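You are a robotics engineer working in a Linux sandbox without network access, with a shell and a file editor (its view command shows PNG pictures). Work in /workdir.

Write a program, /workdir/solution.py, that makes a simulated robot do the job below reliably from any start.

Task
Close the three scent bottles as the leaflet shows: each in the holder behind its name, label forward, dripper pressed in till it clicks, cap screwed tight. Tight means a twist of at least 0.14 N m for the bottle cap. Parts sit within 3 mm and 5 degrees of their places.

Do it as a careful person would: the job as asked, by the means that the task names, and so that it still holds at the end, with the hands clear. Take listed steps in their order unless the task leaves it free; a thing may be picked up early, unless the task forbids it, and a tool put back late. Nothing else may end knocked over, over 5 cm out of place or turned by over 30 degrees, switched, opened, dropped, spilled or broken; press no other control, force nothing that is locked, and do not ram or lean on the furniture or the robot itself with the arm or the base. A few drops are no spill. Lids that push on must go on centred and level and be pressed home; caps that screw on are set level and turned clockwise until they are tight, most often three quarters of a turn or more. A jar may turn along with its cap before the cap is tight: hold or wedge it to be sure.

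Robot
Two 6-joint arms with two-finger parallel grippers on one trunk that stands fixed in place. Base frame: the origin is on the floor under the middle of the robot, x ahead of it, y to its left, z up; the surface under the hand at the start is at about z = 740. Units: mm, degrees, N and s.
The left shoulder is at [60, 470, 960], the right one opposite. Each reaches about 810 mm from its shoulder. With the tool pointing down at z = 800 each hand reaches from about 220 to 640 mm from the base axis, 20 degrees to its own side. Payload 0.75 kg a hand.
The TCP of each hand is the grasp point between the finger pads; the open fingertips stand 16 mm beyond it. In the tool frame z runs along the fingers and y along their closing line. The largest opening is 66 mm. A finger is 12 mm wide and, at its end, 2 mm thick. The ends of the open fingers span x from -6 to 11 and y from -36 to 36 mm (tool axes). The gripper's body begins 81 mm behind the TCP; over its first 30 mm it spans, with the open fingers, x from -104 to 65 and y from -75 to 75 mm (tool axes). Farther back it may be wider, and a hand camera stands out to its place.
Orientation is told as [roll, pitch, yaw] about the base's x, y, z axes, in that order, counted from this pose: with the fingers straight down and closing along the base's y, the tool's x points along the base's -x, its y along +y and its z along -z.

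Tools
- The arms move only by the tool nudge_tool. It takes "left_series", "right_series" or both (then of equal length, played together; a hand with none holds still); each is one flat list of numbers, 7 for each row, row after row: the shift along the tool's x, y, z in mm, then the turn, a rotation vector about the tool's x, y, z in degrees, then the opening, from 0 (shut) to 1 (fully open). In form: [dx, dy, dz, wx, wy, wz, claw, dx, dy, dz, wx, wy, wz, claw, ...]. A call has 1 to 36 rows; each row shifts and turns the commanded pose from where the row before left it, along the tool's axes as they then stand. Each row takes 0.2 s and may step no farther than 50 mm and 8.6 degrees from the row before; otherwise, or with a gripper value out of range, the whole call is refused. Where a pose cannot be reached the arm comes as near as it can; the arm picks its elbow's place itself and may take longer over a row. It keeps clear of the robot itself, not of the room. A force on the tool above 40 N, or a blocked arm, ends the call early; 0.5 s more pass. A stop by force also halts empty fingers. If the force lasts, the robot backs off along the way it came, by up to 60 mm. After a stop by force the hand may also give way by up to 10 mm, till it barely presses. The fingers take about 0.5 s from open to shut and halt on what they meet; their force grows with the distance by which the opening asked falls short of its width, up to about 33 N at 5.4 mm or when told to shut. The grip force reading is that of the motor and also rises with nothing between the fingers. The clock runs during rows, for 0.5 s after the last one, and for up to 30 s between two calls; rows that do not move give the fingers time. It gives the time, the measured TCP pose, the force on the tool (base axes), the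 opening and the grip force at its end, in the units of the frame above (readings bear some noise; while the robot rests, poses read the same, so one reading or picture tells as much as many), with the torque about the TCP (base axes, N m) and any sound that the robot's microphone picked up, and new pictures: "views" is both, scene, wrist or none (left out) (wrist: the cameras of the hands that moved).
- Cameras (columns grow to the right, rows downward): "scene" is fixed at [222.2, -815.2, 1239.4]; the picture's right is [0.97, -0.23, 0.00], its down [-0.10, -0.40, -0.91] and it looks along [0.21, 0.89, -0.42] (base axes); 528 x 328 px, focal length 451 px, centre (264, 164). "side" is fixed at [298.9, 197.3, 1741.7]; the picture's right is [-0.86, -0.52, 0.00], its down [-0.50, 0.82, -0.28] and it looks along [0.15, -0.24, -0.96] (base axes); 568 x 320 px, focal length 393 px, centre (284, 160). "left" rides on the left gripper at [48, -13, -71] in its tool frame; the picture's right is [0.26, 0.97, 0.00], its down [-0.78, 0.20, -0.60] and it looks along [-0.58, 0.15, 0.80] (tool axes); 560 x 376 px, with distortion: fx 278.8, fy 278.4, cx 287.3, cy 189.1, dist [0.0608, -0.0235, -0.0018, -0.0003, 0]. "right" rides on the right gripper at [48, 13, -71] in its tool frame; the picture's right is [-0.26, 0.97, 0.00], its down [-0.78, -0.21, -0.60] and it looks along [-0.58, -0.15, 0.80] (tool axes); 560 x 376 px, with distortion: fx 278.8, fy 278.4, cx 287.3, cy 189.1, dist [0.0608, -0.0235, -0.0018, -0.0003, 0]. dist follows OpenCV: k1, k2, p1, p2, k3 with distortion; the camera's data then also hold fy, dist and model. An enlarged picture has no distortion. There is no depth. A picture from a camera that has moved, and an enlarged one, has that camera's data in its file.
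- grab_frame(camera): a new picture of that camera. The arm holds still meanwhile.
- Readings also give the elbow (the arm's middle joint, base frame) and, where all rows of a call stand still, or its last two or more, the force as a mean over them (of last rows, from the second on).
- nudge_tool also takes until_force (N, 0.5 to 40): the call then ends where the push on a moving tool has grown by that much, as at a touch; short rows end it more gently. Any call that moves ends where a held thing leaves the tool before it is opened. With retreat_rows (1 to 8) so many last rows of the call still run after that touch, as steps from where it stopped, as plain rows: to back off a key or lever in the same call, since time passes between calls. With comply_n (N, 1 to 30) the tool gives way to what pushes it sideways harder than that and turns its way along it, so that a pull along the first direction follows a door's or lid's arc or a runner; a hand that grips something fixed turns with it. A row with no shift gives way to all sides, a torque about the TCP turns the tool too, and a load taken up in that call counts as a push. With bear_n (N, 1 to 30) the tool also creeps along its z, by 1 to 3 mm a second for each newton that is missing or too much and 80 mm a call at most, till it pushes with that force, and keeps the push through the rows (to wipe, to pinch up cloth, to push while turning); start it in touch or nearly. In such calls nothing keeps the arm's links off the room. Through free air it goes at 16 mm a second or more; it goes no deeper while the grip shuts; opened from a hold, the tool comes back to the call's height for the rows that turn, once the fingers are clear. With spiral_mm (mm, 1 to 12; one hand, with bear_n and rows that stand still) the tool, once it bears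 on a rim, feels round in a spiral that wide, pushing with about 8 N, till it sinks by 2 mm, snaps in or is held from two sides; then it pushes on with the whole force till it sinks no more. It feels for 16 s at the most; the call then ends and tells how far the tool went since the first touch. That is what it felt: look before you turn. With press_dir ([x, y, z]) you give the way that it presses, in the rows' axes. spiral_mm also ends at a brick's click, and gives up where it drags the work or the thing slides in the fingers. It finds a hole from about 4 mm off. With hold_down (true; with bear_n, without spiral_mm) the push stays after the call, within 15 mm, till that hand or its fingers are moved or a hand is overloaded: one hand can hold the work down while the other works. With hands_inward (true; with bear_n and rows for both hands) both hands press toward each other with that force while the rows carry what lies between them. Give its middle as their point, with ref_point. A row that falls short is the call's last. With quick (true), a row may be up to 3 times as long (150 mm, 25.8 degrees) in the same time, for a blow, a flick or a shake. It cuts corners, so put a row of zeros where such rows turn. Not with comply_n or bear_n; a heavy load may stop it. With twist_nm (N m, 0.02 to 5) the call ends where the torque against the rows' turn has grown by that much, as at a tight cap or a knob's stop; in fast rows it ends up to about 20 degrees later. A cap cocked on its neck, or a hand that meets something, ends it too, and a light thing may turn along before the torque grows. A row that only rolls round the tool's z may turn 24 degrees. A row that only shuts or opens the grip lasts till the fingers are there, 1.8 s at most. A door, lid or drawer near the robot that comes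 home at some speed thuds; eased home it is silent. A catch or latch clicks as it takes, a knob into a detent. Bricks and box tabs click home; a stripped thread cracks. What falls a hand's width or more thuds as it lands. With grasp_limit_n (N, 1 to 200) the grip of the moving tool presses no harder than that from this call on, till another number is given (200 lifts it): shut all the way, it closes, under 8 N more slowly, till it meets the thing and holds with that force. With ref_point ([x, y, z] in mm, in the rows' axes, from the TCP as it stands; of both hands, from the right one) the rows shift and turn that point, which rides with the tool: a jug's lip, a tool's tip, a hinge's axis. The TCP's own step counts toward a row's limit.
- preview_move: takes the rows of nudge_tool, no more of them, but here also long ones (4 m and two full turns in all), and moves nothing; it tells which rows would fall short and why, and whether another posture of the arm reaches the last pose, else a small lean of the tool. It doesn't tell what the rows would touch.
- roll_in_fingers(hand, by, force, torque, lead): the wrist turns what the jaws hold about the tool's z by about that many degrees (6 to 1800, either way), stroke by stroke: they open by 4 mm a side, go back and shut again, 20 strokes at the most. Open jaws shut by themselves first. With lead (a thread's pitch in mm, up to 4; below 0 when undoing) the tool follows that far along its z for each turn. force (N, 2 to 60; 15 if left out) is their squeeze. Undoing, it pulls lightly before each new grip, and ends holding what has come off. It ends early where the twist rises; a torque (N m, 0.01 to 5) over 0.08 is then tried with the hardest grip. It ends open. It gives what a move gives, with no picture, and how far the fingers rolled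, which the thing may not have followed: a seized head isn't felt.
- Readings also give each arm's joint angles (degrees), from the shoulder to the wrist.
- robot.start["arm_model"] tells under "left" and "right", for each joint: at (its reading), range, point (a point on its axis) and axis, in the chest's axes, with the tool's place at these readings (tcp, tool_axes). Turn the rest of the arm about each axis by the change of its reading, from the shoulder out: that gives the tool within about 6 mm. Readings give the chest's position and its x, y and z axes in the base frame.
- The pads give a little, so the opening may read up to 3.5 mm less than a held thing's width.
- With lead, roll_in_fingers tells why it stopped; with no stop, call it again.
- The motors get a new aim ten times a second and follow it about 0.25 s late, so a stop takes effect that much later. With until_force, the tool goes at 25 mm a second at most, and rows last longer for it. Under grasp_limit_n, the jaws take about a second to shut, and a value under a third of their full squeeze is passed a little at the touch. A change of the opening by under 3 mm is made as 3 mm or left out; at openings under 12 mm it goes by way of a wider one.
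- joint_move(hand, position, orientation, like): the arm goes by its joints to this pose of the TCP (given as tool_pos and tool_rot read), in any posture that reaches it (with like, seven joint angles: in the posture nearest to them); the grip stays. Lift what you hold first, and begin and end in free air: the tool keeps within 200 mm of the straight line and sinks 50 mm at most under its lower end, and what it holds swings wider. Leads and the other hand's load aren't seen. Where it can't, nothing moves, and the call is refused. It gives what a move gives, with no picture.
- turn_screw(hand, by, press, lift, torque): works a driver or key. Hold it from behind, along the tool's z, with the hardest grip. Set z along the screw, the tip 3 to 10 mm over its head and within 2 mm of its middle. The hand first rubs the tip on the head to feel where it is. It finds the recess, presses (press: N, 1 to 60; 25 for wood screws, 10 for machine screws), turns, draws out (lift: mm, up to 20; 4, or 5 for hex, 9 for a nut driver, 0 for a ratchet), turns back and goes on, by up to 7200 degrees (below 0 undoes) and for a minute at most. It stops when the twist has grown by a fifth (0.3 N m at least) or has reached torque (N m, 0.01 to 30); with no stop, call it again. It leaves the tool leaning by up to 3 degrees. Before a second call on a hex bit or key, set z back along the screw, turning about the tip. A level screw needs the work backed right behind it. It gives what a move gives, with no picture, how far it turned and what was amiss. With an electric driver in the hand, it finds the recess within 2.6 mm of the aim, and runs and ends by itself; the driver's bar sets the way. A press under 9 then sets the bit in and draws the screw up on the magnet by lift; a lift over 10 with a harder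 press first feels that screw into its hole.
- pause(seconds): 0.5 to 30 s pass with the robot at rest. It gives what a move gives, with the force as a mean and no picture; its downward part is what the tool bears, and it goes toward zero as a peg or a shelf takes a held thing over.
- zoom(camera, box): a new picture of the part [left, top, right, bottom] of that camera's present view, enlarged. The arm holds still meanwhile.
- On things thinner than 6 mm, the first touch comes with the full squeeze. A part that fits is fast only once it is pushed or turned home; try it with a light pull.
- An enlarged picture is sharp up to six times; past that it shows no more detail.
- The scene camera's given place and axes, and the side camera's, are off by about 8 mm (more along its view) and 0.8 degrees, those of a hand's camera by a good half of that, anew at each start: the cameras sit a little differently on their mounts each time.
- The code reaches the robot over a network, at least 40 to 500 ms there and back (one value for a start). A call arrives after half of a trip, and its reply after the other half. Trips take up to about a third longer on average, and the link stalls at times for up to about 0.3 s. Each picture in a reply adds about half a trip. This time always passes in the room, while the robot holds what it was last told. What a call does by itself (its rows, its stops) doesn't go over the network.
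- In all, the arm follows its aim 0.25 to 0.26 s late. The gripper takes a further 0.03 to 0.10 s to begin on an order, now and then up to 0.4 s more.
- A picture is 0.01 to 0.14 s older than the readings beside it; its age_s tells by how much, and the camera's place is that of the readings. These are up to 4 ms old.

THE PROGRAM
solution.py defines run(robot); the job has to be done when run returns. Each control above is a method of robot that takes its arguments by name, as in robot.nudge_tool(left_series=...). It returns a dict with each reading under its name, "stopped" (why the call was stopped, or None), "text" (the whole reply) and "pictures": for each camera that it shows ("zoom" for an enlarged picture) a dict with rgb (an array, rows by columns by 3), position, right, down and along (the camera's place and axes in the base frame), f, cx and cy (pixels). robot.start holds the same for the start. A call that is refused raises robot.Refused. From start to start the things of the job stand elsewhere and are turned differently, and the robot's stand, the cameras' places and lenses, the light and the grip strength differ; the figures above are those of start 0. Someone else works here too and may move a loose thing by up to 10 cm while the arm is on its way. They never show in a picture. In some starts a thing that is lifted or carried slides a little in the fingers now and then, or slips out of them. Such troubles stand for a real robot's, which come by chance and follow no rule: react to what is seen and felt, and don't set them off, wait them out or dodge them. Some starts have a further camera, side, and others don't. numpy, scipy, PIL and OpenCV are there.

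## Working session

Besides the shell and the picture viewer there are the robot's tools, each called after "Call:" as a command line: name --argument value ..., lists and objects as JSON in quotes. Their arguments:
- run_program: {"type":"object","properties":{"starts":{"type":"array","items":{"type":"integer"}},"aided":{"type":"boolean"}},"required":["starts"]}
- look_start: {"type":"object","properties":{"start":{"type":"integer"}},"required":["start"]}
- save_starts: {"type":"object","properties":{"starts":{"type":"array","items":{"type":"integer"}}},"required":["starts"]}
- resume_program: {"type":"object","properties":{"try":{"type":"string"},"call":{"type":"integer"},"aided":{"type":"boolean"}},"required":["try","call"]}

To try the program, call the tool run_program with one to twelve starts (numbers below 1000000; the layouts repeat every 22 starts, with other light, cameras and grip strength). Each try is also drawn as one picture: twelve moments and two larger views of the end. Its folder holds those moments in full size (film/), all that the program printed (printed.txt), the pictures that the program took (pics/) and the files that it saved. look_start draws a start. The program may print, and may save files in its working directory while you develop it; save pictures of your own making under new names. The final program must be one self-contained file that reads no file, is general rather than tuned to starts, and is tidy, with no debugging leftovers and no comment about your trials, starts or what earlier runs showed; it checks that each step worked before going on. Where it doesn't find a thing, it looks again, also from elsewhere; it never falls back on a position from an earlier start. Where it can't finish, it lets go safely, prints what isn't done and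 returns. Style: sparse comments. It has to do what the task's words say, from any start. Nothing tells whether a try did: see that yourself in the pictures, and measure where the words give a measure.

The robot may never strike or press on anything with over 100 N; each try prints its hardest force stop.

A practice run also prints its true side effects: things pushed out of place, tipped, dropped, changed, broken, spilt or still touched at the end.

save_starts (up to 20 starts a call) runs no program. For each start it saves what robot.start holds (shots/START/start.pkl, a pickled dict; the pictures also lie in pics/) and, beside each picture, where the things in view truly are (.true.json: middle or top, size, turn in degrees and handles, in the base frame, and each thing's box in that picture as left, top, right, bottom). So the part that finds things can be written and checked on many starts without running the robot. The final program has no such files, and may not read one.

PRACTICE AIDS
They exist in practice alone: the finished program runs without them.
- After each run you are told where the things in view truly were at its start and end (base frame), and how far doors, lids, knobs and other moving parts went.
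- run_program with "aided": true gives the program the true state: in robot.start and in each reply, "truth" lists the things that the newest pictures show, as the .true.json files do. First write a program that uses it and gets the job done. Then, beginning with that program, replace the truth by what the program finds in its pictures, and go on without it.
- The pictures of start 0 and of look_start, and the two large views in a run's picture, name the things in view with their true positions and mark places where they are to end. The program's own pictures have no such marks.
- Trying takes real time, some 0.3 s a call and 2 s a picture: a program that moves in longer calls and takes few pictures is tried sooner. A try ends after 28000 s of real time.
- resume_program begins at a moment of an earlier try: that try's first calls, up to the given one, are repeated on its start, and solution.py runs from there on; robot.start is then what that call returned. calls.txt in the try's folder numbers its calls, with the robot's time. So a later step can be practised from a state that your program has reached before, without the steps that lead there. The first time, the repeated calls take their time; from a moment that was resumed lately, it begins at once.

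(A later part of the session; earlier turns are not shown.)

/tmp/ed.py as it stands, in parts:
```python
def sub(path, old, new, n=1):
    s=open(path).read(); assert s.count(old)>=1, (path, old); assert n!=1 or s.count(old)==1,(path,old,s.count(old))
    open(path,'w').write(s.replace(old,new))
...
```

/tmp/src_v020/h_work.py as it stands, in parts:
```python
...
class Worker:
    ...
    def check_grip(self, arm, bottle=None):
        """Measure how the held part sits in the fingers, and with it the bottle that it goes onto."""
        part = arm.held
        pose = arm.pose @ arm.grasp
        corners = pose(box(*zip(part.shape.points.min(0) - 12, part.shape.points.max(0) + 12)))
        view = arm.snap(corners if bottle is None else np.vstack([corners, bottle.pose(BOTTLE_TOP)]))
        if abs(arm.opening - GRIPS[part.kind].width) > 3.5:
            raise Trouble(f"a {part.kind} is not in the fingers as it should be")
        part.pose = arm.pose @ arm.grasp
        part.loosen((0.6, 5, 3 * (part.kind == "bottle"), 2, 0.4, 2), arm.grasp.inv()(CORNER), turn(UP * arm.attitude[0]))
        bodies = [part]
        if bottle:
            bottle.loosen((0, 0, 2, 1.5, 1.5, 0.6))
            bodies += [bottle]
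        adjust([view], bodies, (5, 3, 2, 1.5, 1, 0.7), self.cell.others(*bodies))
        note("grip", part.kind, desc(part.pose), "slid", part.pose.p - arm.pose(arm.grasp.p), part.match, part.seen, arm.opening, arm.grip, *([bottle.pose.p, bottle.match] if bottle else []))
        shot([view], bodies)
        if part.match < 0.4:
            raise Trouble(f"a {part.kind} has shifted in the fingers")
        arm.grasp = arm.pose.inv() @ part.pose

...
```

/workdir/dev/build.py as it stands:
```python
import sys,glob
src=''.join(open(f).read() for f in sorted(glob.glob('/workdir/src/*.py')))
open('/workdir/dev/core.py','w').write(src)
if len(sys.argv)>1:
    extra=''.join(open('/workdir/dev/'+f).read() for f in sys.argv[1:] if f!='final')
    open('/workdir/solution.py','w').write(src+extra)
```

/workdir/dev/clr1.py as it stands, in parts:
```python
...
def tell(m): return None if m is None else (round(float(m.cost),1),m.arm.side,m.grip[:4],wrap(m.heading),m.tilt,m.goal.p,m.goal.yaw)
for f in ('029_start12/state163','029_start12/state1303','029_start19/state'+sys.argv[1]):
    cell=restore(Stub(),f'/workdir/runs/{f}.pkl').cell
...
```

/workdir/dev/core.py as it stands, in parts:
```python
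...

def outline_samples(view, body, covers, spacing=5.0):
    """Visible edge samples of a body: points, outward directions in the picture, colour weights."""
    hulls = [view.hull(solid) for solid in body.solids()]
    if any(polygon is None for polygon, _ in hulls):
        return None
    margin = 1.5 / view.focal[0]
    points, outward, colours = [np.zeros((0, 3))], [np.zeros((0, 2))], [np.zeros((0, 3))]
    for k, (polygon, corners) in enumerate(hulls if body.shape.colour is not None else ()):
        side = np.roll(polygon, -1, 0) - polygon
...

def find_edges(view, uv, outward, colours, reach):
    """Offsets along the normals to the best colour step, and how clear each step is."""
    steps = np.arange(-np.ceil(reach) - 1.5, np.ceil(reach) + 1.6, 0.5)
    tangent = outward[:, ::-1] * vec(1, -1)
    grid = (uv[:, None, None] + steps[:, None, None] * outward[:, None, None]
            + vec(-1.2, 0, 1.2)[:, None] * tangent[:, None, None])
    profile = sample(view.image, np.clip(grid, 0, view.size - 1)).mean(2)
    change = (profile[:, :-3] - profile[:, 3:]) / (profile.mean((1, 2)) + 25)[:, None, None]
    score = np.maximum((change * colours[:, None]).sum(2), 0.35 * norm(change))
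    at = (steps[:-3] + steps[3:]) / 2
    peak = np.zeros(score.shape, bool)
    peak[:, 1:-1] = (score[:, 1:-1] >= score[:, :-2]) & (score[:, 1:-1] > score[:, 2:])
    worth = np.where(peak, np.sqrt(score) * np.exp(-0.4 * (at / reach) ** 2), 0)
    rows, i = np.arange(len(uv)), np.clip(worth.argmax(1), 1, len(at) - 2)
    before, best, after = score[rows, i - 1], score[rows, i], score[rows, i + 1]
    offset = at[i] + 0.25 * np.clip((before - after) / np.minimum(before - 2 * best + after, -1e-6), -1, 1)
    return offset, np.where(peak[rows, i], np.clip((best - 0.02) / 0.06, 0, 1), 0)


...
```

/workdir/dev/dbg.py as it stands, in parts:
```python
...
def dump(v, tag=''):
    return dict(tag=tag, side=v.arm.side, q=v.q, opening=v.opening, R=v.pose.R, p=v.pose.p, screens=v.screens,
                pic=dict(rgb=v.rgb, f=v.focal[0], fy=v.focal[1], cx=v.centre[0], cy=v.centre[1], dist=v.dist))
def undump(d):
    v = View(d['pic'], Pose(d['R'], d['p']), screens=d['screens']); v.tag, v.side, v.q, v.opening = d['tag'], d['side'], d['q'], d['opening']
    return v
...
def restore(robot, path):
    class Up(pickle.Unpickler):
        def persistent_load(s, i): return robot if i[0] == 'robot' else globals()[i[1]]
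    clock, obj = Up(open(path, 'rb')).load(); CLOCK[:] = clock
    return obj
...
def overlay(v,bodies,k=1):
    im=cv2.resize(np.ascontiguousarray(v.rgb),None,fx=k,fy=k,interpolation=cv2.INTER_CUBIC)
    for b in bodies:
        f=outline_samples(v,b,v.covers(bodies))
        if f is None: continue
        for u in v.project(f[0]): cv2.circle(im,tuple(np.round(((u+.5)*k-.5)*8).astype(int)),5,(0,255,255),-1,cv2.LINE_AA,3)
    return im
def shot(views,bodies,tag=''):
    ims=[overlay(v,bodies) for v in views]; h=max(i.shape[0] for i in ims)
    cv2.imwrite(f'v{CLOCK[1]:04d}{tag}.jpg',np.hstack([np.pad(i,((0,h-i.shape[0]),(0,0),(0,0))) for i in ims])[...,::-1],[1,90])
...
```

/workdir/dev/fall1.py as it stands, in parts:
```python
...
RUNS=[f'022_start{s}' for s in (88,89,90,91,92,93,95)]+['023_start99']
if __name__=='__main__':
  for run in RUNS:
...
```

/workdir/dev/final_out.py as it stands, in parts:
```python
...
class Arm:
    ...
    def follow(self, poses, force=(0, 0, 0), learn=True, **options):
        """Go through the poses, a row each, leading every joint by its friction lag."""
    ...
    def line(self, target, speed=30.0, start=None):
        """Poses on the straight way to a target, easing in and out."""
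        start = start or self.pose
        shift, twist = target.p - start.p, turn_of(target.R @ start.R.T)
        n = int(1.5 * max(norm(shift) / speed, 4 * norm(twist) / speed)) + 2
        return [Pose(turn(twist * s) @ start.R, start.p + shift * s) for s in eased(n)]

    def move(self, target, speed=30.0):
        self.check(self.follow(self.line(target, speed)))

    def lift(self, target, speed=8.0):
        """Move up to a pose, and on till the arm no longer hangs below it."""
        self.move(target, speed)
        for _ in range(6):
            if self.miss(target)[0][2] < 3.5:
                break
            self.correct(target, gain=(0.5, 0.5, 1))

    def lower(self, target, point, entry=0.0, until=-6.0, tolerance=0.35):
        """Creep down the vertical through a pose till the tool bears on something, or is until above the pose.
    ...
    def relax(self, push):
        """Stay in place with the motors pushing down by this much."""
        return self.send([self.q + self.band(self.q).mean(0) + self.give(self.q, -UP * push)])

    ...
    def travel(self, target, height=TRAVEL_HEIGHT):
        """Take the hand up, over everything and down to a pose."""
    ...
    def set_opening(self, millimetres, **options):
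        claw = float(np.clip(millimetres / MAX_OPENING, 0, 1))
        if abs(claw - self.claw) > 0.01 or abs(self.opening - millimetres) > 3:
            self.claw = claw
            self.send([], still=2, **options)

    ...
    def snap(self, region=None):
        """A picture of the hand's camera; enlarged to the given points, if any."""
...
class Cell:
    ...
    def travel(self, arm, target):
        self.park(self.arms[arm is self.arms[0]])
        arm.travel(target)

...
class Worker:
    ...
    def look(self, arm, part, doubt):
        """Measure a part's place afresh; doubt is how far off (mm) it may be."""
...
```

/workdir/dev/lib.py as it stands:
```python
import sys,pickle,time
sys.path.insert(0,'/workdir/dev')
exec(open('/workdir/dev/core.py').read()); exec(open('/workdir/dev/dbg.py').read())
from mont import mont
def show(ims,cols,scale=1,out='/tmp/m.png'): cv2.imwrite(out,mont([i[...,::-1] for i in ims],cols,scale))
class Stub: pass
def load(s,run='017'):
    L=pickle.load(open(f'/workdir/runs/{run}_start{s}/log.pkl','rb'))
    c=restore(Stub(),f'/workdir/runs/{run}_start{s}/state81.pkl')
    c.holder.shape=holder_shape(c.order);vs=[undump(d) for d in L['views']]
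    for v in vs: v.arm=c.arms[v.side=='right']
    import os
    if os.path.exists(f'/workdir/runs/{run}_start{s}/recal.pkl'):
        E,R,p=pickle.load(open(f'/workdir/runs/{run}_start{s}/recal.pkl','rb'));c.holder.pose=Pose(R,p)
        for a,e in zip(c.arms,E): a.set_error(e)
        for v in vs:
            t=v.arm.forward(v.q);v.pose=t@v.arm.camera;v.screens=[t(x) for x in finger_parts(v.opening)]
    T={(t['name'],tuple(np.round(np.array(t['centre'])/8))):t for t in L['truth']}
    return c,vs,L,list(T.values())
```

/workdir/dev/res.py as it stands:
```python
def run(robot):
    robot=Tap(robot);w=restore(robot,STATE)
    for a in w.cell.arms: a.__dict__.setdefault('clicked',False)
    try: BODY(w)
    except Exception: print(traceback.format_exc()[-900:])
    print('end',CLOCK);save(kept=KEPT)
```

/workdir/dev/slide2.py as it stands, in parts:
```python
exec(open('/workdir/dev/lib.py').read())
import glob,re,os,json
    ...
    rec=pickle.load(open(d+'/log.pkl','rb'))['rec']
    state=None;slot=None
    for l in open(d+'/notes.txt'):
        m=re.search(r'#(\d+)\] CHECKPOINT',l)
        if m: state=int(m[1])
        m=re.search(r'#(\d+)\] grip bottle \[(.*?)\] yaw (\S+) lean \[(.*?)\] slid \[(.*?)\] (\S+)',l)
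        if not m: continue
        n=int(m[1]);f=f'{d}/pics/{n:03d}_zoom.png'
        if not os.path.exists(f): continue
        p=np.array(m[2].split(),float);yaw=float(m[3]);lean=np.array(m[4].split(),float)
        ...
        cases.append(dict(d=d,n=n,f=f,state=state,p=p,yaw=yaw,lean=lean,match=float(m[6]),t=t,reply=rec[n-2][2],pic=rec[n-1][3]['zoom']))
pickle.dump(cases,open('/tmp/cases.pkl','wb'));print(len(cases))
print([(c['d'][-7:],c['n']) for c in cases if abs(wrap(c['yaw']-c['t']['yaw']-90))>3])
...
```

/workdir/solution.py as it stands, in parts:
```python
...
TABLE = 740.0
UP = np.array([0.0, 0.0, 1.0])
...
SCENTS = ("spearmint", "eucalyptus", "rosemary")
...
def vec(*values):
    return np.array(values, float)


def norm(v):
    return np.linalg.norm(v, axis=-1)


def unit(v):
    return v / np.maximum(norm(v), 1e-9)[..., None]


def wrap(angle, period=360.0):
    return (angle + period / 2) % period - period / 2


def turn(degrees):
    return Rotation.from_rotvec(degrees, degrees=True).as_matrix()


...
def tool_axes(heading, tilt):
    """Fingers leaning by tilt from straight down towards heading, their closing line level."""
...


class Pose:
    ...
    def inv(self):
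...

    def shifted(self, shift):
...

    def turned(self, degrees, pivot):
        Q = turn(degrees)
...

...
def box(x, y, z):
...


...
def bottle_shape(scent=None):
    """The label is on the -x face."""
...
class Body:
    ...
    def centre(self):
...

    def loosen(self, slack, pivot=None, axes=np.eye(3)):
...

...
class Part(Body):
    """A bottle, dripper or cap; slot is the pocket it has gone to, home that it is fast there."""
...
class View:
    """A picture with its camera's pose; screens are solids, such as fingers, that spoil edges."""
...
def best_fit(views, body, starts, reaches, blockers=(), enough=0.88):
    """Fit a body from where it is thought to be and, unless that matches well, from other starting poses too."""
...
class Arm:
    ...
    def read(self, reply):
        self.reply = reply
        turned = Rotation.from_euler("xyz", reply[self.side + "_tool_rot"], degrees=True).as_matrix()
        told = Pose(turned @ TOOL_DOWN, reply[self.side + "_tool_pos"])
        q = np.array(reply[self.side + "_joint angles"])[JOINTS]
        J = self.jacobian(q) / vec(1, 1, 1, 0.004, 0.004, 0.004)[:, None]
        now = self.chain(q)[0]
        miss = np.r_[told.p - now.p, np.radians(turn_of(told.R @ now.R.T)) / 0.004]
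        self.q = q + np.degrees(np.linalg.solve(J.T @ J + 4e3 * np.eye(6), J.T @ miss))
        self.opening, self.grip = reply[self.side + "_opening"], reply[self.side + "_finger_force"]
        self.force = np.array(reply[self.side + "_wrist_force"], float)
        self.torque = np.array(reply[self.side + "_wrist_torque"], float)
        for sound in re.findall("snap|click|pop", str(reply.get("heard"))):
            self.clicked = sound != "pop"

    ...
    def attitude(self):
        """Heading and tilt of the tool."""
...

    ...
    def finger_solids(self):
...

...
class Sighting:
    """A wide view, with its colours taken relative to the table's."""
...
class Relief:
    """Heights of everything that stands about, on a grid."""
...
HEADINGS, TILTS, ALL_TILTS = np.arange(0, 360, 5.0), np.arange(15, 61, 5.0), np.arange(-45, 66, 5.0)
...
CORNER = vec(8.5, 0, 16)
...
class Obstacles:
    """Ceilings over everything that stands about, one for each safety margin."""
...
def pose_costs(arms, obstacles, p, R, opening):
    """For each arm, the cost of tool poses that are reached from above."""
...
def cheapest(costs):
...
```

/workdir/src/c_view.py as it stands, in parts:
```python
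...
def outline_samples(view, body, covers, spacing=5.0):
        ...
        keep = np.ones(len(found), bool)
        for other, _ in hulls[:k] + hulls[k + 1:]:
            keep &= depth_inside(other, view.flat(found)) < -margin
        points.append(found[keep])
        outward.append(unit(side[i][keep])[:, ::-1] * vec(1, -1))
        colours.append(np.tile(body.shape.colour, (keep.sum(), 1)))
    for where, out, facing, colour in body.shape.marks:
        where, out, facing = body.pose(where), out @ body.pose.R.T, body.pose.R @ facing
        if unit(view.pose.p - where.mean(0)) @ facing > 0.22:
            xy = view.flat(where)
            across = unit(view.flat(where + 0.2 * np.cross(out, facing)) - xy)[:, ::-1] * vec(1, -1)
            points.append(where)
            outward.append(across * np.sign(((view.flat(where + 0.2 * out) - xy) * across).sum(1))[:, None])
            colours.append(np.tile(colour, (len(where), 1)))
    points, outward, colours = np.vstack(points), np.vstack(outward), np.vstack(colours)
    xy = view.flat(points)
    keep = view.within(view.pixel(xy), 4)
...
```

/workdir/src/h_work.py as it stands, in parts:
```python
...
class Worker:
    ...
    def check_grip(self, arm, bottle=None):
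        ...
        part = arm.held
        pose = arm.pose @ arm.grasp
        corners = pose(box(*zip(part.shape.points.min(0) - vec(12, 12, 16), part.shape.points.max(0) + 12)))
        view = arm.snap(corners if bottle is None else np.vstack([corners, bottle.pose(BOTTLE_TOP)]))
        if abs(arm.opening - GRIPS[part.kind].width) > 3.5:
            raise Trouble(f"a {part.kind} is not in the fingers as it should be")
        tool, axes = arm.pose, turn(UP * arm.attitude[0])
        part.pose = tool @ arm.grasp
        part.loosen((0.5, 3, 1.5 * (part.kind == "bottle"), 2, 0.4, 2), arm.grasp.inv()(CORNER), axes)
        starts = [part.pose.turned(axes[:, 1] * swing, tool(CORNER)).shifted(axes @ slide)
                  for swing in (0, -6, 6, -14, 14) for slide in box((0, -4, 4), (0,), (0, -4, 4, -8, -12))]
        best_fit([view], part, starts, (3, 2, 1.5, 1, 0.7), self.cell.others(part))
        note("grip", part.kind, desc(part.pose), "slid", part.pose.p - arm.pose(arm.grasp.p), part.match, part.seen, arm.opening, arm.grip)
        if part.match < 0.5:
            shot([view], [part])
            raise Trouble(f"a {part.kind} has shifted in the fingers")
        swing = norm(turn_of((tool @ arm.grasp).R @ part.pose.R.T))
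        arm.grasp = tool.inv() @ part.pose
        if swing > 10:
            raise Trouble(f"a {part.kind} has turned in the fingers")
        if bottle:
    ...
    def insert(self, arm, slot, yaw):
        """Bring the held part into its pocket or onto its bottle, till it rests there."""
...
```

```bash
cd /workdir; cat > dev/slide3.py <<'E'
exec(open('/workdir/dev/lib.py').read())
note=lambda *a:None
cases=pickle.load(open('/tmp/cases.pkl','rb'))
def setup(c):
    cell=restore(Stub(),f"{c['d']}/state{c['state']}.pkl").cell
    arm=min(cell.arms,key=lambda a:norm(np.array(c['reply'][a.side+'_tool_pos'])-c['p']-90*UP))
    arm.read(c['reply']);pic=dict(c['pic'],rgb=cv2.imread(c['f'])[...,::-1])
    view=View(pic,arm.pose@arm.camera,screens=arm.finger_solids())
    z=unit(vec(*np.radians(c['lean']),1));y=turn(UP*c['yaw'])[:,1];y=unit(y-z*(y@z))
    pose=Pose(np.c_[np.cross(y,z),y,z],c['p'])
    part=Part('bottle',pose);part.scent=SCENTS.index(c['t']['name'].split()[0]);part.shape=bottle_shape(part.scent)
    return cell,arm,view,part,[cell.holder]+[p for p in cell.parts if p.home]
def old(arm,view,part,others):
    tool,axes=arm.pose,turn(UP*arm.attitude[0])
    part.loosen((0.5,3,1.5,2,0.4,2),part.pose.inv()(tool(CORNER)),axes)
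    starts=[part.pose.turned(axes[:,1]*swing,tool(CORNER)).shifted(axes@slide) for swing in (0,-6,6,-14,14) for slide in box((0,-4,4),(0,),(0,-4,4,-8,-12))]
    best_fit([view],part,starts,(3,2,1.5,1,0.7),others)
def make(spins,slack=1.5,enough=0.88):
  def new(arm,view,part,others):
    tool,axes=arm.pose,turn(UP*arm.attitude[0])
    part.loosen((0.5,3,slack,2,0.4,2),part.pose.inv()(tool(CORNER)),axes)
    starts=[part.pose.turned(axes[:,1]*swing,tool(CORNER)).shifted(axes@slide) for swing in (0,-6,6,-14,14) for slide in box((0,-4,4),(0,),(0,-4,4,-8,-12))]
    starts+=[part.pose.turned(UP*s+axes[:,1]*swing,part.pose(UP*85)) for s in spins for swing in (0,-3,3)]
    best_fit([view],part,starts,(3,2,1.5,1,0.7),others,enough)
  return new
if __name__=='__main__':
  S=[setup(c) for c in cases]
  for name,f in eval(sys.argv[1]).items():
    out=[];t0=time.time()
    for c,(cell,arm,view,part,others) in zip(cases,S):
        good=part.pose;row=[]
        for spin in (0,-4,4,-9,9):
            part.pose=good.turned(UP*spin,good(UP*85));f(arm,view,part,others)
            row.append((wrap(part.pose.yaw-c['t']['yaw']-90),part.match))
        part.pose=good;out.append(row)
    out=np.array(out);e=np.abs(out[...,0])
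    print(name,'bad>2.5 by spin',(e>2.5).sum(0),'median',np.median(e,0),'58:',out[[c['n']==592 for c in cases]][0].T,'%.0fs'%(time.time()-t0))
    print('   matches of bad',np.sort(out[e>2.5][:,1]))
    pickle.dump(out,open(f'/tmp/out_{name}.pkl','wb'))
E
python3 dev/build.py >/dev/null; cp bak/solution_v030_final.py solution.py; (timeout 560 python3 dev/slide3.py "dict(old=old)" > /tmp/a.txt &  timeout 560 python3 dev/slide3.py "dict(new=make((-6,6,-12,12)))" > /tmp/b.txt; wait); cat /tmp/a.txt /tmp/b.txt
```

```text
old bad>2.5 by spin [ 2 42 40 46 46] median [0.77 4.4  3.67 9.03 8.83] 58: [[-11.51 -16.18  -3.67 -20.4   -0.11]
 [  0.65   0.67   0.83   0.64   0.87]] 361s
   matches of bad [0.11 0.11 0.13 0.13 0.13 0.14 0.14 0.14 0.15 0.15 0.16 0.17 0.17 0.17 0.19 0.19 0.19 0.19 0.19 0.2  0.2  0.2  0.2  0.2  0.2  0.2  0.21 0.21 0.21 0.22 0.23 0.23 0.24 0.24 0.24 0.24 0.24 0.24 0.24 0.24 0.25 0.25 0.25
 0.25 0.25 0.25 0.26 0.26 0.26 0.26 0.26 0.26 0.27 0.27 0.27 0.27 0.27 0.27 0.28 0.28 0.28 0.28 0.28 0.28 0.29 0.29 0.29 0.29 0.29 0.3  0.3  0.3  0.3  0.3  0.3  0.3  0.31 0.31 0.31 0.31 0.31 0.31 0.31 0.31 0.32 0.32
 0.32 0.32 0.32 0.33 0.33 0.34 0.34 0.34 0.34 0.34 0.34 0.35 0.35 0.35 0.35 0.36 0.36 0.36 0.36 0.37 0.38 0.38 0.38 0.38 0.38 0.38 0.39 0.39 0.39 0.39 0.4  0.4  0.41 0.41 0.41 0.42 0.43 0.43 0.44 0.44 0.45 0.45 0.45
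 0.45 0.45 0.46 0.47 0.48 0.49 0.49 0.5  0.51 0.52 0.52 0.56 0.56 0.58 0.59 0.6  0.6  0.62 0.63 0.63 0.64 0.65 0.65 0.65 0.67 0.67 0.69 0.7  0.71 0.71 0.72 0.72 0.74 0.76 0.76 0.76 0.79 0.82 0.82 0.82 0.83 0.83 0.87
 0.88 0.88 0.94 0.97]
new bad>2.5 by spin [ 5 41 40 44 43] median [0.77 4.04 3.84 8.89 8.83] 58: [[ 0.27 -0.62 -3.67 -4.13 -0.11]
 [ 0.85  0.85  0.83  0.76  0.87]] 420s
   matches of bad [0.11 0.11 0.13 0.13 0.13 0.14 0.14 0.14 0.15 0.15 0.16 0.17 0.17 0.17 0.19 0.19 0.19 0.19 0.19 0.2  0.2  0.2  0.2  0.2  0.21 0.21 0.21 0.22 0.23 0.23 0.24 0.24 0.24 0.24 0.24 0.24 0.24 0.24 0.24 0.25 0.25 0.25 0.25
 0.25 0.25 0.26 0.26 0.26 0.26 0.26 0.27 0.27 0.27 0.27 0.27 0.28 0.28 0.28 0.28 0.28 0.28 0.29 0.29 0.29 0.29 0.29 0.29 0.29 0.3  0.3  0.3  0.3  0.3  0.3  0.3  0.31 0.31 0.31 0.31 0.31 0.31 0.31 0.31 0.32 0.32 0.32
 0.32 0.32 0.33 0.33 0.34 0.34 0.34 0.34 0.34 0.34 0.35 0.35 0.35 0.35 0.36 0.36 0.36 0.36 0.37 0.37 0.37 0.38 0.38 0.38 0.38 0.38 0.39 0.39 0.39 0.39 0.4  0.4  0.41 0.41 0.41 0.42 0.42 0.43 0.43 0.43 0.43 0.44 0.44
 0.45 0.45 0.45 0.45 0.46 0.47 0.47 0.48 0.49 0.49 0.52 0.52 0.56 0.59 0.6  0.62 0.63 0.63 0.65 0.69 0.7  0.71 0.71 0.71 0.71 0.72 0.72 0.73 0.74 0.76 0.76 0.79 0.82 0.82 0.82 0.83 0.83 0.87 0.88 0.91 0.91 0.91 0.94
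 0.97]
```

```bash
cd /workdir; cat > /tmp/t.py <<'E'
__name__='x'
exec(open('/workdir/dev/slide3.py').read())
out=pickle.load(open('/tmp/out_old.pkl','rb'))
print([(c['d'][-11:],c['n'],round(o,2)) for c,o in zip(cases,out[:,0,1])][:20])
ims=[]
for c in cases[:6]:
    cell,arm,view,part,others=setup(c);ims.append(overlay(view,[part]))
    import json;j=json.load(open(c['f'][:-3]+'json'));print(j.get('position'),c['pic']['position'])
show(ims,3,0.7)
E
python3 /tmp/t.py
```

```text
[('021_start66', 197, np.float64(0.21)), ('021_start67', 134, np.float64(0.25)), ('021_start67', 198, np.float64(0.33)), ('021_start67', 272, np.float64(0.64)), ('021_start67', 326, np.float64(0.46)), ('021_start68', 191, np.float64(0.4)), ('021_start69', 131, np.float64(0.25)), ('021_start69', 193, np.float64(0.82)), ('021_start70', 164, np.float64(0.25)), ('021_start70', 235, np.float64(0.22)), ('021_start71', 181, np.float64(0.32)), ('021_start73', 216, np.float64(0.39)), ('021_start75', 141, np.float64(0.79)), ('021_start75', 184, np.float64(0.32)), ('021_start76', 139, np.float64(0.56)), ('021_start77', 188, np.float64(0.3)), ('25_start110', 223, np.float64(0.12)), ('25_start112', 522, np.float64(0.33)), ('25_start113', 235, np.float64(0.46)), ('25_start113', 274, np.float64(0.13))]
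[253.4, -18.4, 943.8] [ 470.1 -144.4  914.2]
[362.9, -222.6, 954.3] [ 496.6 -266.6  930.7]
[498.8, -265.9, 893.7] [456.2  97.2 872.6]
[457.6, -14.8, 868.2] [557.8  97.5 867.5]
[325.0, -36.7, 850.8] [ 497.3 -191.6  921.7]
[483.0, -152.1, 892.6] [472.  240.9 895.6]
```

View /tmp/m.png

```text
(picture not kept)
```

```bash
cd /workdir; cmp solution.py bak/solution_v030_final.py && echo "solution is final v030"; python3 - <<'E'
s=open('dev/slide2.py').read()
s=s.replace("    state=None;slot=None\n","    state=None;slot=None\n    byp={}\n    for j in glob.glob(d+'/pics/*_zoom.json'):\n        J=json.load(open(j));byp[tuple(np.round(J['position'],1))+(round(J['f']),)]=j[:-4]+'png'\n")
s=s.replace("f=f'{d}/pics/{n:03d}_zoom.png'\n        if not os.path.exists(f): continue","P=rec[n-1][3].get('zoom');f=P and byp.get(tuple(np.round(P['position'],1))+(round(P['f']),))\n        if not f: continue")
open('dev/slide2.py','w').write(s)
E
python3 dev/slide2.py
```

```text
solution is final v030
631
[('start19', 177), ('start19', 180), ('start42', 393), ('start44', 656), ('start58', 432), ('start58', 436), ('start58', 449), ('start58', 542), ('start58', 592), ('start58', 672), ('start58', 746), ('start58', 835), ('start58', 875)]
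[0.85 0.9  0.93 0.97 1.  ]
```

```bash
cd /workdir; python3 - <<'E'
s=open('dev/slide3.py').read()
s=s.replace("def setup(c):","BAD=[c for c in cases if abs(wrap(c['yaw']-c['t']['yaw']-90))>3];cases=[c for c in cases[::16] if not any(c is b for b in BAD)]\ndef setup(c):",1)
s=s.replace("""'58:',out[[c['n']==592 for c in cases]][0].T,""","")
s=s.replace("print('   matches of bad',np.sort(out[e>2.5][:,1]))","""print('   matches of bad',np.percentile(out[e>2.5][:,1],[0,25,50,75,100]) if (e>2.5).any() else '', 'good',np.percentile(out[e<2.5][:,1],[0,5,25,50]))
    res=[]
    for c in BAD:
        cell,arm,view,part,others=setup(c);f(arm,view,part,others);res.append('%.1f/%.2f'%(wrap(part.pose.yaw-c['t']['yaw']-90),part.match))
    print('   real:',*res)""")
open('dev/slide3.py','w').write(s)
E
export OMP_NUM_THREADS=1 OPENBLAS_NUM_THREADS=1
(timeout 560 python3 dev/slide3.py "dict(old=old)" > /tmp/a.txt 2>&1 &  timeout 560 python3 dev/slide3.py "dict(new=make((-6,6,-12,12)))" > /tmp/b.txt 2>&1; wait); cat /tmp/a.txt /tmp/b.txt
```

```text
old bad>2.5 by spin [ 0  0  1 29 31] median [0.31 0.82 0.67 5.48 4.36] 193s
   matches of bad [0.63 0.74 0.77 0.8  0.92] good [0.73 0.83 0.89 0.92]
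   real: 3.2/0.85 2.2/0.89 -2.7/0.88 -4.2/0.74 -5.1/0.87 -5.3/0.88 -4.4/0.84 -10.6/0.85 -10.8/0.81 -12.3/0.83 -10.6/0.83 -12.0/0.83 -11.2/0.87
new bad>2.5 by spin [0 0 0 0 0] median [0.31 0.82 0.48 0.62 0.59] 222s
   matches of bad  good [0.83 0.86 0.89 0.92]
   real: 3.2/0.85 2.2/0.89 -2.7/0.88 -4.2/0.74 -5.1/0.87 -5.3/0.88 -4.4/0.84 -10.6/0.85 -10.8/0.81 0.9/0.94 1.5/0.94 -12.0/0.83 -11.2/0.87
```

```bash
cd /workdir; cat > dev/slide4.py <<'E'
import sys
__name__='x'
src=open('/workdir/dev/slide3.py').read()
exec(src)
ALL=pickle.load(open('/tmp/cases.pkl','rb'))
core=open('/workdir/dev/core.py').read()
def facing(x):
    a=core.index('def outline_samples');b=core.index('def find_edges')
    exec(core[a:b].replace('> 0.22',f'> {x}'),globals())
def chain(run,ns,f):
    g=None;res=[]
    for c in [c for c in ALL if c['d'].endswith(run) and ns[0]<=c['n']<=ns[1]]:
        cell,arm,view,part,others=setup(c)
        if g is not None: part.pose=arm.pose@g
        f(arm,view,part,others);g=arm.pose.inv()@part.pose
        res.append('%.1f/%.2f'%(wrap(part.pose.yaw-c['t']['yaw']-90),part.match))
    return ' '.join(res)
for fc,slack,enough in eval(sys.argv[1]):
    facing(fc);f=make((-5,5,-10,10),slack,enough)
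    print(fc,slack,enough)
    for run,ns in (('032_start58',(424,875)),('029_start19',(160,200)),('031_start42',(375,420)),('032_start44',(640,670))): print('   ',run,chain(run,ns,f),flush=True)
E
export OMP_NUM_THREADS=1 OPENBLAS_NUM_THREADS=1
(timeout 560 python3 dev/slide4.py "[(0.22,1.5,.88),(0.22,4,.88),(0.22,4,.93)]" > /tmp/a.txt 2>&1 &  timeout 560 python3 dev/slide4.py "[(0.08,1.5,.88),(0.08,4,.88),(0.08,4,.93)]" > /tmp/b.txt 2>&1; wait); cat /tmp/a.txt /tmp/b.txt
```

```text
0.22 1.5 0.88
    032_start58 -1.2/0.88 -1.6/0.84 -2.6/0.91 -2.1/0.90 -1.9/0.88 -1.9/0.96 -0.7/0.99 -0.8/0.95 -0.2/0.93 -0.4/0.89 -1.5/0.91
    029_start19 3.2/0.85 2.1/0.89 0.3/0.91
    031_start42 -2.7/0.88 -2.4/0.89
    032_start44 -4.2/0.74 -4.9/0.80 0.8/0.87
0.22 4 0.88
    032_start58 -1.1/0.88 -1.8/0.85 -2.9/0.92 -3.1/0.90 -2.5/0.89 -1.5/0.95 -2.5/0.91 -2.6/0.89 -0.2/0.93 -0.4/0.90 -1.8/0.91
    029_start19 3.1/0.84 0.6/0.88 -1.3/0.91
    031_start42 -1.4/0.92 0.4/0.94
    032_start44 -5.8/0.78 -5.3/0.79 1.5/0.88
0.22 4 0.93
    032_start58 -1.1/0.88 -1.8/0.85 -2.9/0.92 -0.6/0.96 -0.1/0.89 -0.3/0.96 -1.5/0.97 -1.1/0.93 -0.2/0.95 0.1/0.96 -0.5/0.93
    029_start19 3.1/0.84 2.0/0.89 -0.6/0.93
    031_start42 -1.4/0.92 0.4/0.94
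    032_start44 -5.8/0.78 -5.3/0.79 1.5/0.88
0.08 1.5 0.88
    032_start58 0.9/0.91 1.0/0.87 0.7/0.88 -0.1/0.94 0.2/0.90 -1.8/0.93 -2.8/0.89 -3.2/0.88 0.4/0.92 -0.3/0.89 -1.4/0.92
    029_start19 -0.3/0.87 -0.8/0.93 -1.5/0.94
    031_start42 -0.9/0.91 -0.3/0.93
    032_start44 -1.8/0.81 -1.1/0.89 -0.6/0.93
0.08 4 0.88
    032_start58 0.6/0.88 1.0/0.88 0.8/0.91 -0.2/0.95 0.2/0.90 0.6/0.96 -1.4/0.91 -1.0/0.90 -0.3/0.90 -0.5/0.90 -1.8/0.91
    029_start19 -0.5/0.88 -0.9/0.94 -1.5/0.94
    031_start42 -0.4/0.90 -0.2/0.93
    032_start44 -1.3/0.80 -0.8/0.89 -0.2/0.93
0.08 4 0.93
    032_start58 0.6/0.88 1.0/0.88 0.8/0.91 -0.2/0.95 0.1/0.93 0.6/0.96 -0.2/0.99 -0.2/0.93 -0.5/0.95 -0.2/0.95 -1.6/0.92
    029_start19 -0.5/0.88 -0.9/0.94 -1.5/0.94
    031_start42 -0.4/0.90 -0.2/0.93
    032_start44 -1.3/0.80 -1.1/0.89 -0.3/0.93
```

```bash
cd /workdir; cat > dev/slide5.py <<'E'
import sys
argv=sys.argv;sys.argv=['','[]']
exec(open('/workdir/dev/slide4.py').read())
fc,slack,spins=eval(argv[1]);facing(fc);f=make(spins,slack,0.88)
out=[];g=None;last=None
for c in ALL[:330]:
    cell,arm,view,part,others=setup(c)
    noted=part.pose;f(arm,view,part,others)
    out.append((wrap(part.pose.yaw-c['t']['yaw']-90),part.match,norm((part.pose.p-noted.p)[:2]),part.pose.lean-c['t']['tilt']))
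out=np.array(out);print(argv[1],len(out))
for k,n in enumerate(('yaw err','match','foot moved','lean err')): print('  ',n,np.percentile(np.abs(out[:,k]),[1,10,50,90,99,100]))
E
export OMP_NUM_THREADS=1 OPENBLAS_NUM_THREADS=1
(timeout 560 python3 dev/slide5.py "0.22,1.5,()" > /tmp/a.txt 2>&1 &  timeout 560 python3 dev/slide5.py "0.08,4,(-5,5,-10,10)" > /tmp/b.txt 2>&1; wait); cat /tmp/a.txt /tmp/b.txt; cat dev/ed.py
```

```text
0.22,1.5,() 330
   yaw err [0.01 0.06 0.36 1.07 2.53 3.19]
   match [0.83 0.88 0.92 0.98 1.   1.  ]
   foot moved [0.   0.01 0.04 0.34 0.99 1.97]
   lean err [0.02 0.11 0.47 0.83 1.14 1.54]
0.08,4,(-5,5,-10,10) 330
   yaw err [0.01 0.06 0.34 0.97 1.72 2.55]
   match [0.83 0.88 0.93 0.98 1.   1.  ]
   foot moved [0.   0.01 0.08 0.69 1.7  2.12]
   lean err [0.01 0.11 0.45 0.81 1.14 1.46]
def sub(path, old, new, n=1):
    s=open(path).read(); assert s.count(old)>=1, (path, old); assert n!=1 or s.count(old)==1,(path,old,s.count(old))
    open(path,'w').write(s.replace(old,new))
def between(path, a, b, new):
    s=open(path).read(); i=s.index(a); j=s.index(b,i) if b else len(s)
    open(path,'w').write(s[:i]+new+s[j:])
```

```bash
cd /workdir; python3 - <<'E'
import sys;sys.path.insert(0,'dev')
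from ed import *
sub('src/c_view.py','@ facing > 0.22:','@ facing > 0.08:')
sub('src/h_work.py','''part.loosen((0.5, 3, 1.5 * (part.kind == "bottle"), 2, 0.4, 2), arm.grasp.inv()(CORNER), axes)''','''part.loosen((0.5, 3, 3 * part.sided, 2, 0.4, 2), arm.grasp.inv()(CORNER), axes)''')
sub('src/h_work.py','''        best_fit([view], part, starts, (3, 2, 1.5, 1, 0.7), self.cell.others(part))
''','''        starts += [part.pose.turned(UP * spin + axes[:, 1] * swing, part.pose(UP * part.shape.height))
                   for spin in (-5, 5, -10, 10) for swing in (0, -3, 3) if part.kind == "bottle"]
        best_fit([view], part, starts, (3, 2, 1.5, 1, 0.7), self.cell.others(part))
''')
sub('src/h_work.py','3 * part.sided, 2, 0.4, 2)','3 * (part.kind == "bottle"), 2, 0.4, 2)')
E
python3 dev/build.py >/dev/null; cp bak/solution_v030_final.py solution.py
cat > dev/drag0.py <<'E'
exec(open('/workdir/dev/lib.py').read())
note=lambda *a:None
def get(s,n):
    cell=restore(Stub(),f'/workdir/runs/032_start{s}/state{n}.pkl').cell
    if cell.relief is None:
        L=pickle.load(open(f'/workdir/runs/032_start{s}/log.pkl','rb'))
        cell.relief=Relief([Sighting(undump(d),cell.holder) for d in L['kept'][-1]],cell.others())
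    return cell
CASES=((58,951),(60,395),(61,417),(65,319),(45,633))
if __name__=='__main__':
  ims=[]
  for s,n in CASES:
    cell=get(s,n);part=[p for p in cell.parts if not p.upright and p.kind=='bottle'][0]
    print(s,'holder y',cell.holder.pose.p[1].round(),'bottle',part.centre.round(),'yaw',round(part.pose.yaw),'home',[p.slot for p in cell.parts if p.home])
    ob=Obstacles(cell.relief,cell.others(part))
    for h in (8,37,66):
        top=part.pose(UP*h)+UP*20
        tilt,heading=np.meshgrid(np.arange(0,76,5.),HEADINGS,indexing='ij');R=tool_axes(heading,tilt)
        c=pose_costs(cell.arms,ob,top-R@CORNER,R,0)
        print('   h',h,[('%.1f'%c[a].min(),tilt[cheapest(c[a])],wrap(heading[cheapest(c[a])])) for a in (0,1)])
    H=Obstacles(cell.relief,cell.others()).ceilings[...,0][50:190,110:290]
    ims.append(cv2.applyColorMap(np.clip((H-TABLE)*1.8,0,255).astype(np.uint8)[::-1,::-1].copy(),cv2.COLORMAP_TURBO)[...,::-1])
  show([cv2.resize(i,None,fx=2,fy=2,interpolation=0) for i in ims],3,1)
E
python3 dev/drag0.py | sed 's/np.float64//g'
```

```text
58 holder y -29.0 bottle [643.  41. 760.] yaw -90 home [2, 0]
   h 8 [('0.6', (50.0), (-60.0)), ('inf', (0.0), (0.0))]
   h 37 [('1.7', (60.0), (-65.0)), ('inf', (0.0), (0.0))]
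   h 66 [('13.1', (70.0), (-65.0)), ('inf', (0.0), (0.0))]
60 holder y -39.0 bottle [648.  62. 760.] yaw -98 home [0, 2]
   h 8 [('0.4', (50.0), (-55.0)), ('inf', (0.0), (0.0))]
   h 37 [('0.7', (50.0), (-55.0)), ('inf', (0.0), (0.0))]
   h 66 [('1.9', (60.0), (-60.0)), ('inf', (0.0), (0.0))]
61 holder y -33.0 bottle [667. -97. 760.] yaw 84 home [0, 2]
   h 8 [('inf', (0.0), (0.0)), ('0.5', (45.0), (55.0))]
   h 37 [('inf', (0.0), (0.0)), ('2.1', (55.0), (60.0))]
   h 66 [('inf', (0.0), (0.0)), ('3.0', (45.0), (40.0))]
65 holder y 19.0 bottle [655. -69. 761.] yaw -68 home [0, 2]
   h 8 [('inf', (0.0), (0.0)), ('14.1', (40.0), (45.0))]
   h 37 [('inf', (0.0), (0.0)), ('4.3', (40.0), (35.0))]
   h 66 [('inf', (0.0), (0.0)), ('2.5', (45.0), (20.0))]
45 holder y -132.0 bottle [ 640. -162.  759.] yaw 106 home [1, 0]
   h 8 [('inf', (0.0), (0.0)), ('1.4', (45.0), (-5.0))]
   h 37 [('inf', (0.0), (0.0)), ('2.8', (45.0), (40.0))]
   h 66 [('inf', (0.0), (0.0)), ('5.6', (45.0), (50.0))]
```

View /tmp/m.png

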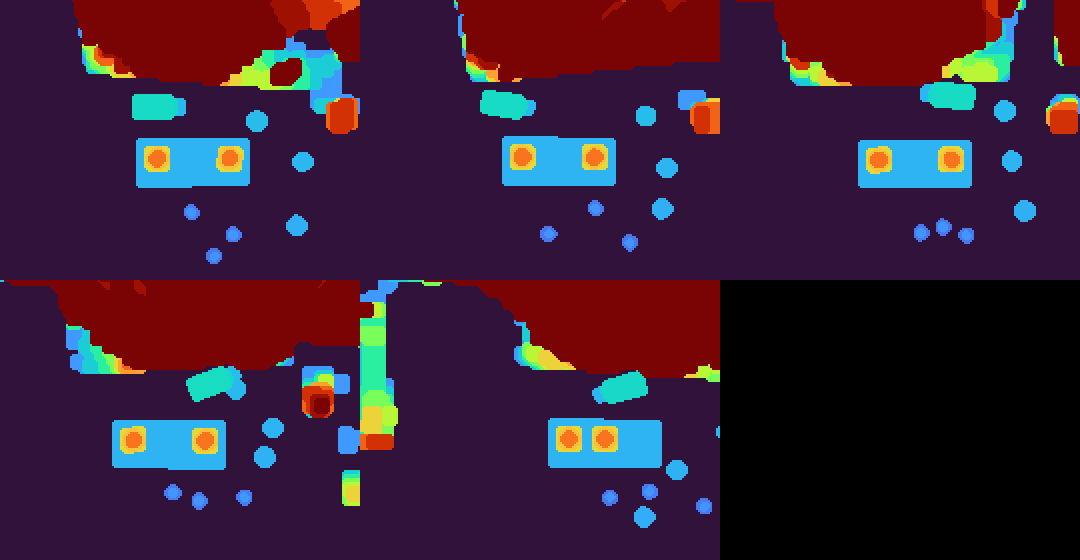

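```bash
cd /workdir; cat > dev/r1.py <<'E'
RUN='/workdir/runs/032_start60'
STATE=RUN+'/state395.pkl'
def BODY(w):
    cell=w.cell
    L=pickle.load(open(RUN+'/log.pkl','rb'));cell.relief=Relief([Sighting(undump(d),cell.holder) for d in L['kept'][-1]],cell.others())
    part=[p for p in cell.parts if not p.upright and p.kind=='bottle'][0];arm=cell.arms[0]
    R=tool_axes(-55,50)
    def tr(tag):
        arm.snap();print(tag,[(t['centre'],t['yaw'],t['tilt']) for t in cell.robot.truth if 'euca' in t['name']],arm.pose(CORNER).round(1),arm.force)
    top=part.pose(UP*16)+UP*20;P=Pose(R,top-R@CORNER)
    cell.travel(arm,P.shifted(UP*16));arm.set_opening(0,grasp_limit_n=8);tr('above')
    gap=arm.lower(P,CORNER,2.0,-4.0,1.5);tr(f'down {gap:.1f}')
    for F,d in ((3,vec(0,15,0)),(6,vec(0,15,0)),(9,vec(0,15,0)),(6,vec(-20,15,0)),(6,vec(-25,15,0))):
        print(arm.follow(arm.line(P.shifted(d),4,P),-UP*F,learn=False));P=P.shifted(d);tr(f'F {F} to {P(CORNER).round()}')
    arm.relax(0);arm.lift(arm.pose.shifted(UP*30));tr('up')
E
python3 dev/build.py dbg.py res.py r1.py; sed -n 393,397p runs/032_start60/calls.txt
```

```text
393 486.0 s zoom
394 509.1 s pause
395 510.2 s pause
396 516.2 s nudge_tool
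397 517.2 s pause
```

Call:
resume_program --try "032_start60" --call 395 --aided true

```text
start 60: the program ran to its end; ended at 562 s after 45 calls; force stops 0; side effects: none; picture: runs/034_start60/film.png
truly, at the start (base frame, mm): spearmint scent bottle middle [564.0, 140.0, 788.0], turned -85.0 degrees; eucalyptus scent bottle middle [647.0, 159.0, 788.0], turned -87.0 degrees; rosemary scent bottle middle [427.0, 132.0, 788.0], turned -152.0 degrees; dripper middle [384.0, -13.0, 752.0], turned 106.0 degrees; bottle cap middle [438.0, -239.0, 755.0], turned 68.0 degrees; dripper middle [435.0, -106.0, 752.0], turned 67.0 degrees; bottle cap middle [519.0, -246.0, 755.0], turned 96.0 degrees; dripper middle [368.0, -175.0, 752.0], turned 114.0 degrees; bottle cap middle [608.0, -126.0, 755.0], turned 67.0 degrees
truly, at the end (base frame, mm): spearmint scent bottle middle [538.0, 42.0, 796.0], turned -90.0 degrees; eucalyptus scent bottle middle [638.0, 73.0, 760.0], turned 83.0 degrees; rosemary scent bottle middle [538.0, -102.0, 796.0], turned -90.0 degrees; dripper middle [384.0, -13.0, 752.0], turned 106.0 degrees; bottle cap middle [438.0, -239.0, 755.0], turned 68.0 degrees; dripper middle [435.0, -106.0, 752.0], turned 67.0 degrees; bottle cap middle [519.0, -246.0, 755.0], turned 96.0 degrees; dripper middle [368.0, -175.0, 752.0], turned 114.0 degrees; bottle cap middle [621.0, -203.0, 755.0], turned 52.0 degrees; notched rail middle [475.0, 355.0, 750.0], turned -90.0 degrees; notched rail middle [423.0, 355.0, 750.0], turned -90.0 degrees; foot cup middle [448.0, -410.0, 752.0], turned -86.0 degrees; drip tray middle [588.0, 480.0, 748.0], turned -90.0 degrees; pattern screen middle [543.0, -395.0, 750.0], turned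 -96.0 degrees; scent bottle leaflet middle [806.0, -55.0, 873.0], turned -84.0 degrees; light slat middle [448.0, 478.0, 749.0], turned 0.0 degrees
above [([638.0, 73.0, 760.0], 82.0, 90)] [652.7  92.7 795.8] [-2.2  0.4  2.8]
down 3.0 [([638.0, 73.0, 760.0], -111.0, 90)] [652.3  93.7 783.2] [-0.1 -0.5  7.1]
None
F 3 to [652. 109. 780.] [([638.0, 73.0, 760.0], -116.0, 90)] [653.1 109.  783.1] [13.8 -6.8 -3.3]
None
F 6 to [652. 124. 780.] [([638.0, 73.0, 760.0], 83.0, 90)] [646.9 128.7 764.8] [15.5 -6.5 -6.6]
None
F 9 to [652. 139. 780.] [([638.0, 73.0, 760.0], 83.0, 90)] [644.6 146.4 756.1] [14.6 -6.  -7.2]
None
F 6 to [632. 154. 780.] [([638.0, 73.0, 760.0], 83.0, 90)] [628.6 159.2 766.4] [12.8 -3.4 -7.8]
None
F 6 to [607. 169. 780.] [([638.0, 73.0, 760.0], 83.0, 90)] [603.7 174.1 766.7] [11.  -3.9 -6.8]
up [([638.0, 73.0, 760.0], 83.0, 90)] [605.2 173.5 797.7] [11.1 -4.3 -8.1]
end [561.9, 440]
```

```bash
cd /workdir; cat > dev/r1.py <<'E'
RUN='/workdir/runs/032_start60'
STATE=RUN+'/state395.pkl'
def BODY(w):
    cell=w.cell
    L=pickle.load(open(RUN+'/log.pkl','rb'));cell.relief=Relief([Sighting(undump(d),cell.holder) for d in L['kept'][-1]],cell.others())
    part=[p for p in cell.parts if not p.upright and p.kind=='bottle'][0];arm=cell.arms[0]
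    R=tool_axes(-55,50)
    def tr(tag):
        v=arm.snap();shot([v],[part]);print(tag,[(t['centre'],t['yaw'],t['tilt']) for t in cell.robot.truth if 'euca' in t['name']],arm.pose(CORNER).round(1),arm.force)
    top=part.pose(UP*35)+UP*20;P=Pose(R,top-R@CORNER)
    cell.travel(arm,P.shifted(UP*26));arm.set_opening(60);print(part.centre)
    try: w.look(arm,part,8)
    except Trouble as e: print(e)
    print(part.centre,part.match)
    top=part.pose(UP*40)+UP*20;P=Pose(R,top-R@CORNER)
    arm.set_opening(0,grasp_limit_n=8);arm.move(P.shifted(UP*12),6);tr('above')
    gap=arm.lower(P,CORNER,2.0,-4.0,1.5);tr(f'down {gap:.1f}')
    for F,d in ((7,vec(-2,10,0)),(11,vec(-2,10,0)),(15,vec(-2,10,0)),(11,vec(-8,6,0)),(7,vec(-8,6,0))):
        print(arm.follow(arm.line(P.shifted(d),3,P),-UP*F,learn=False));P=P.shifted(d);tr(f'F {F} to {P(CORNER).round()}')
    arm.relax(0);arm.lift(arm.pose.shifted(UP*30));tr('up')
E
python3 dev/build.py dbg.py res.py r1.py
```

```text
(no output)
```

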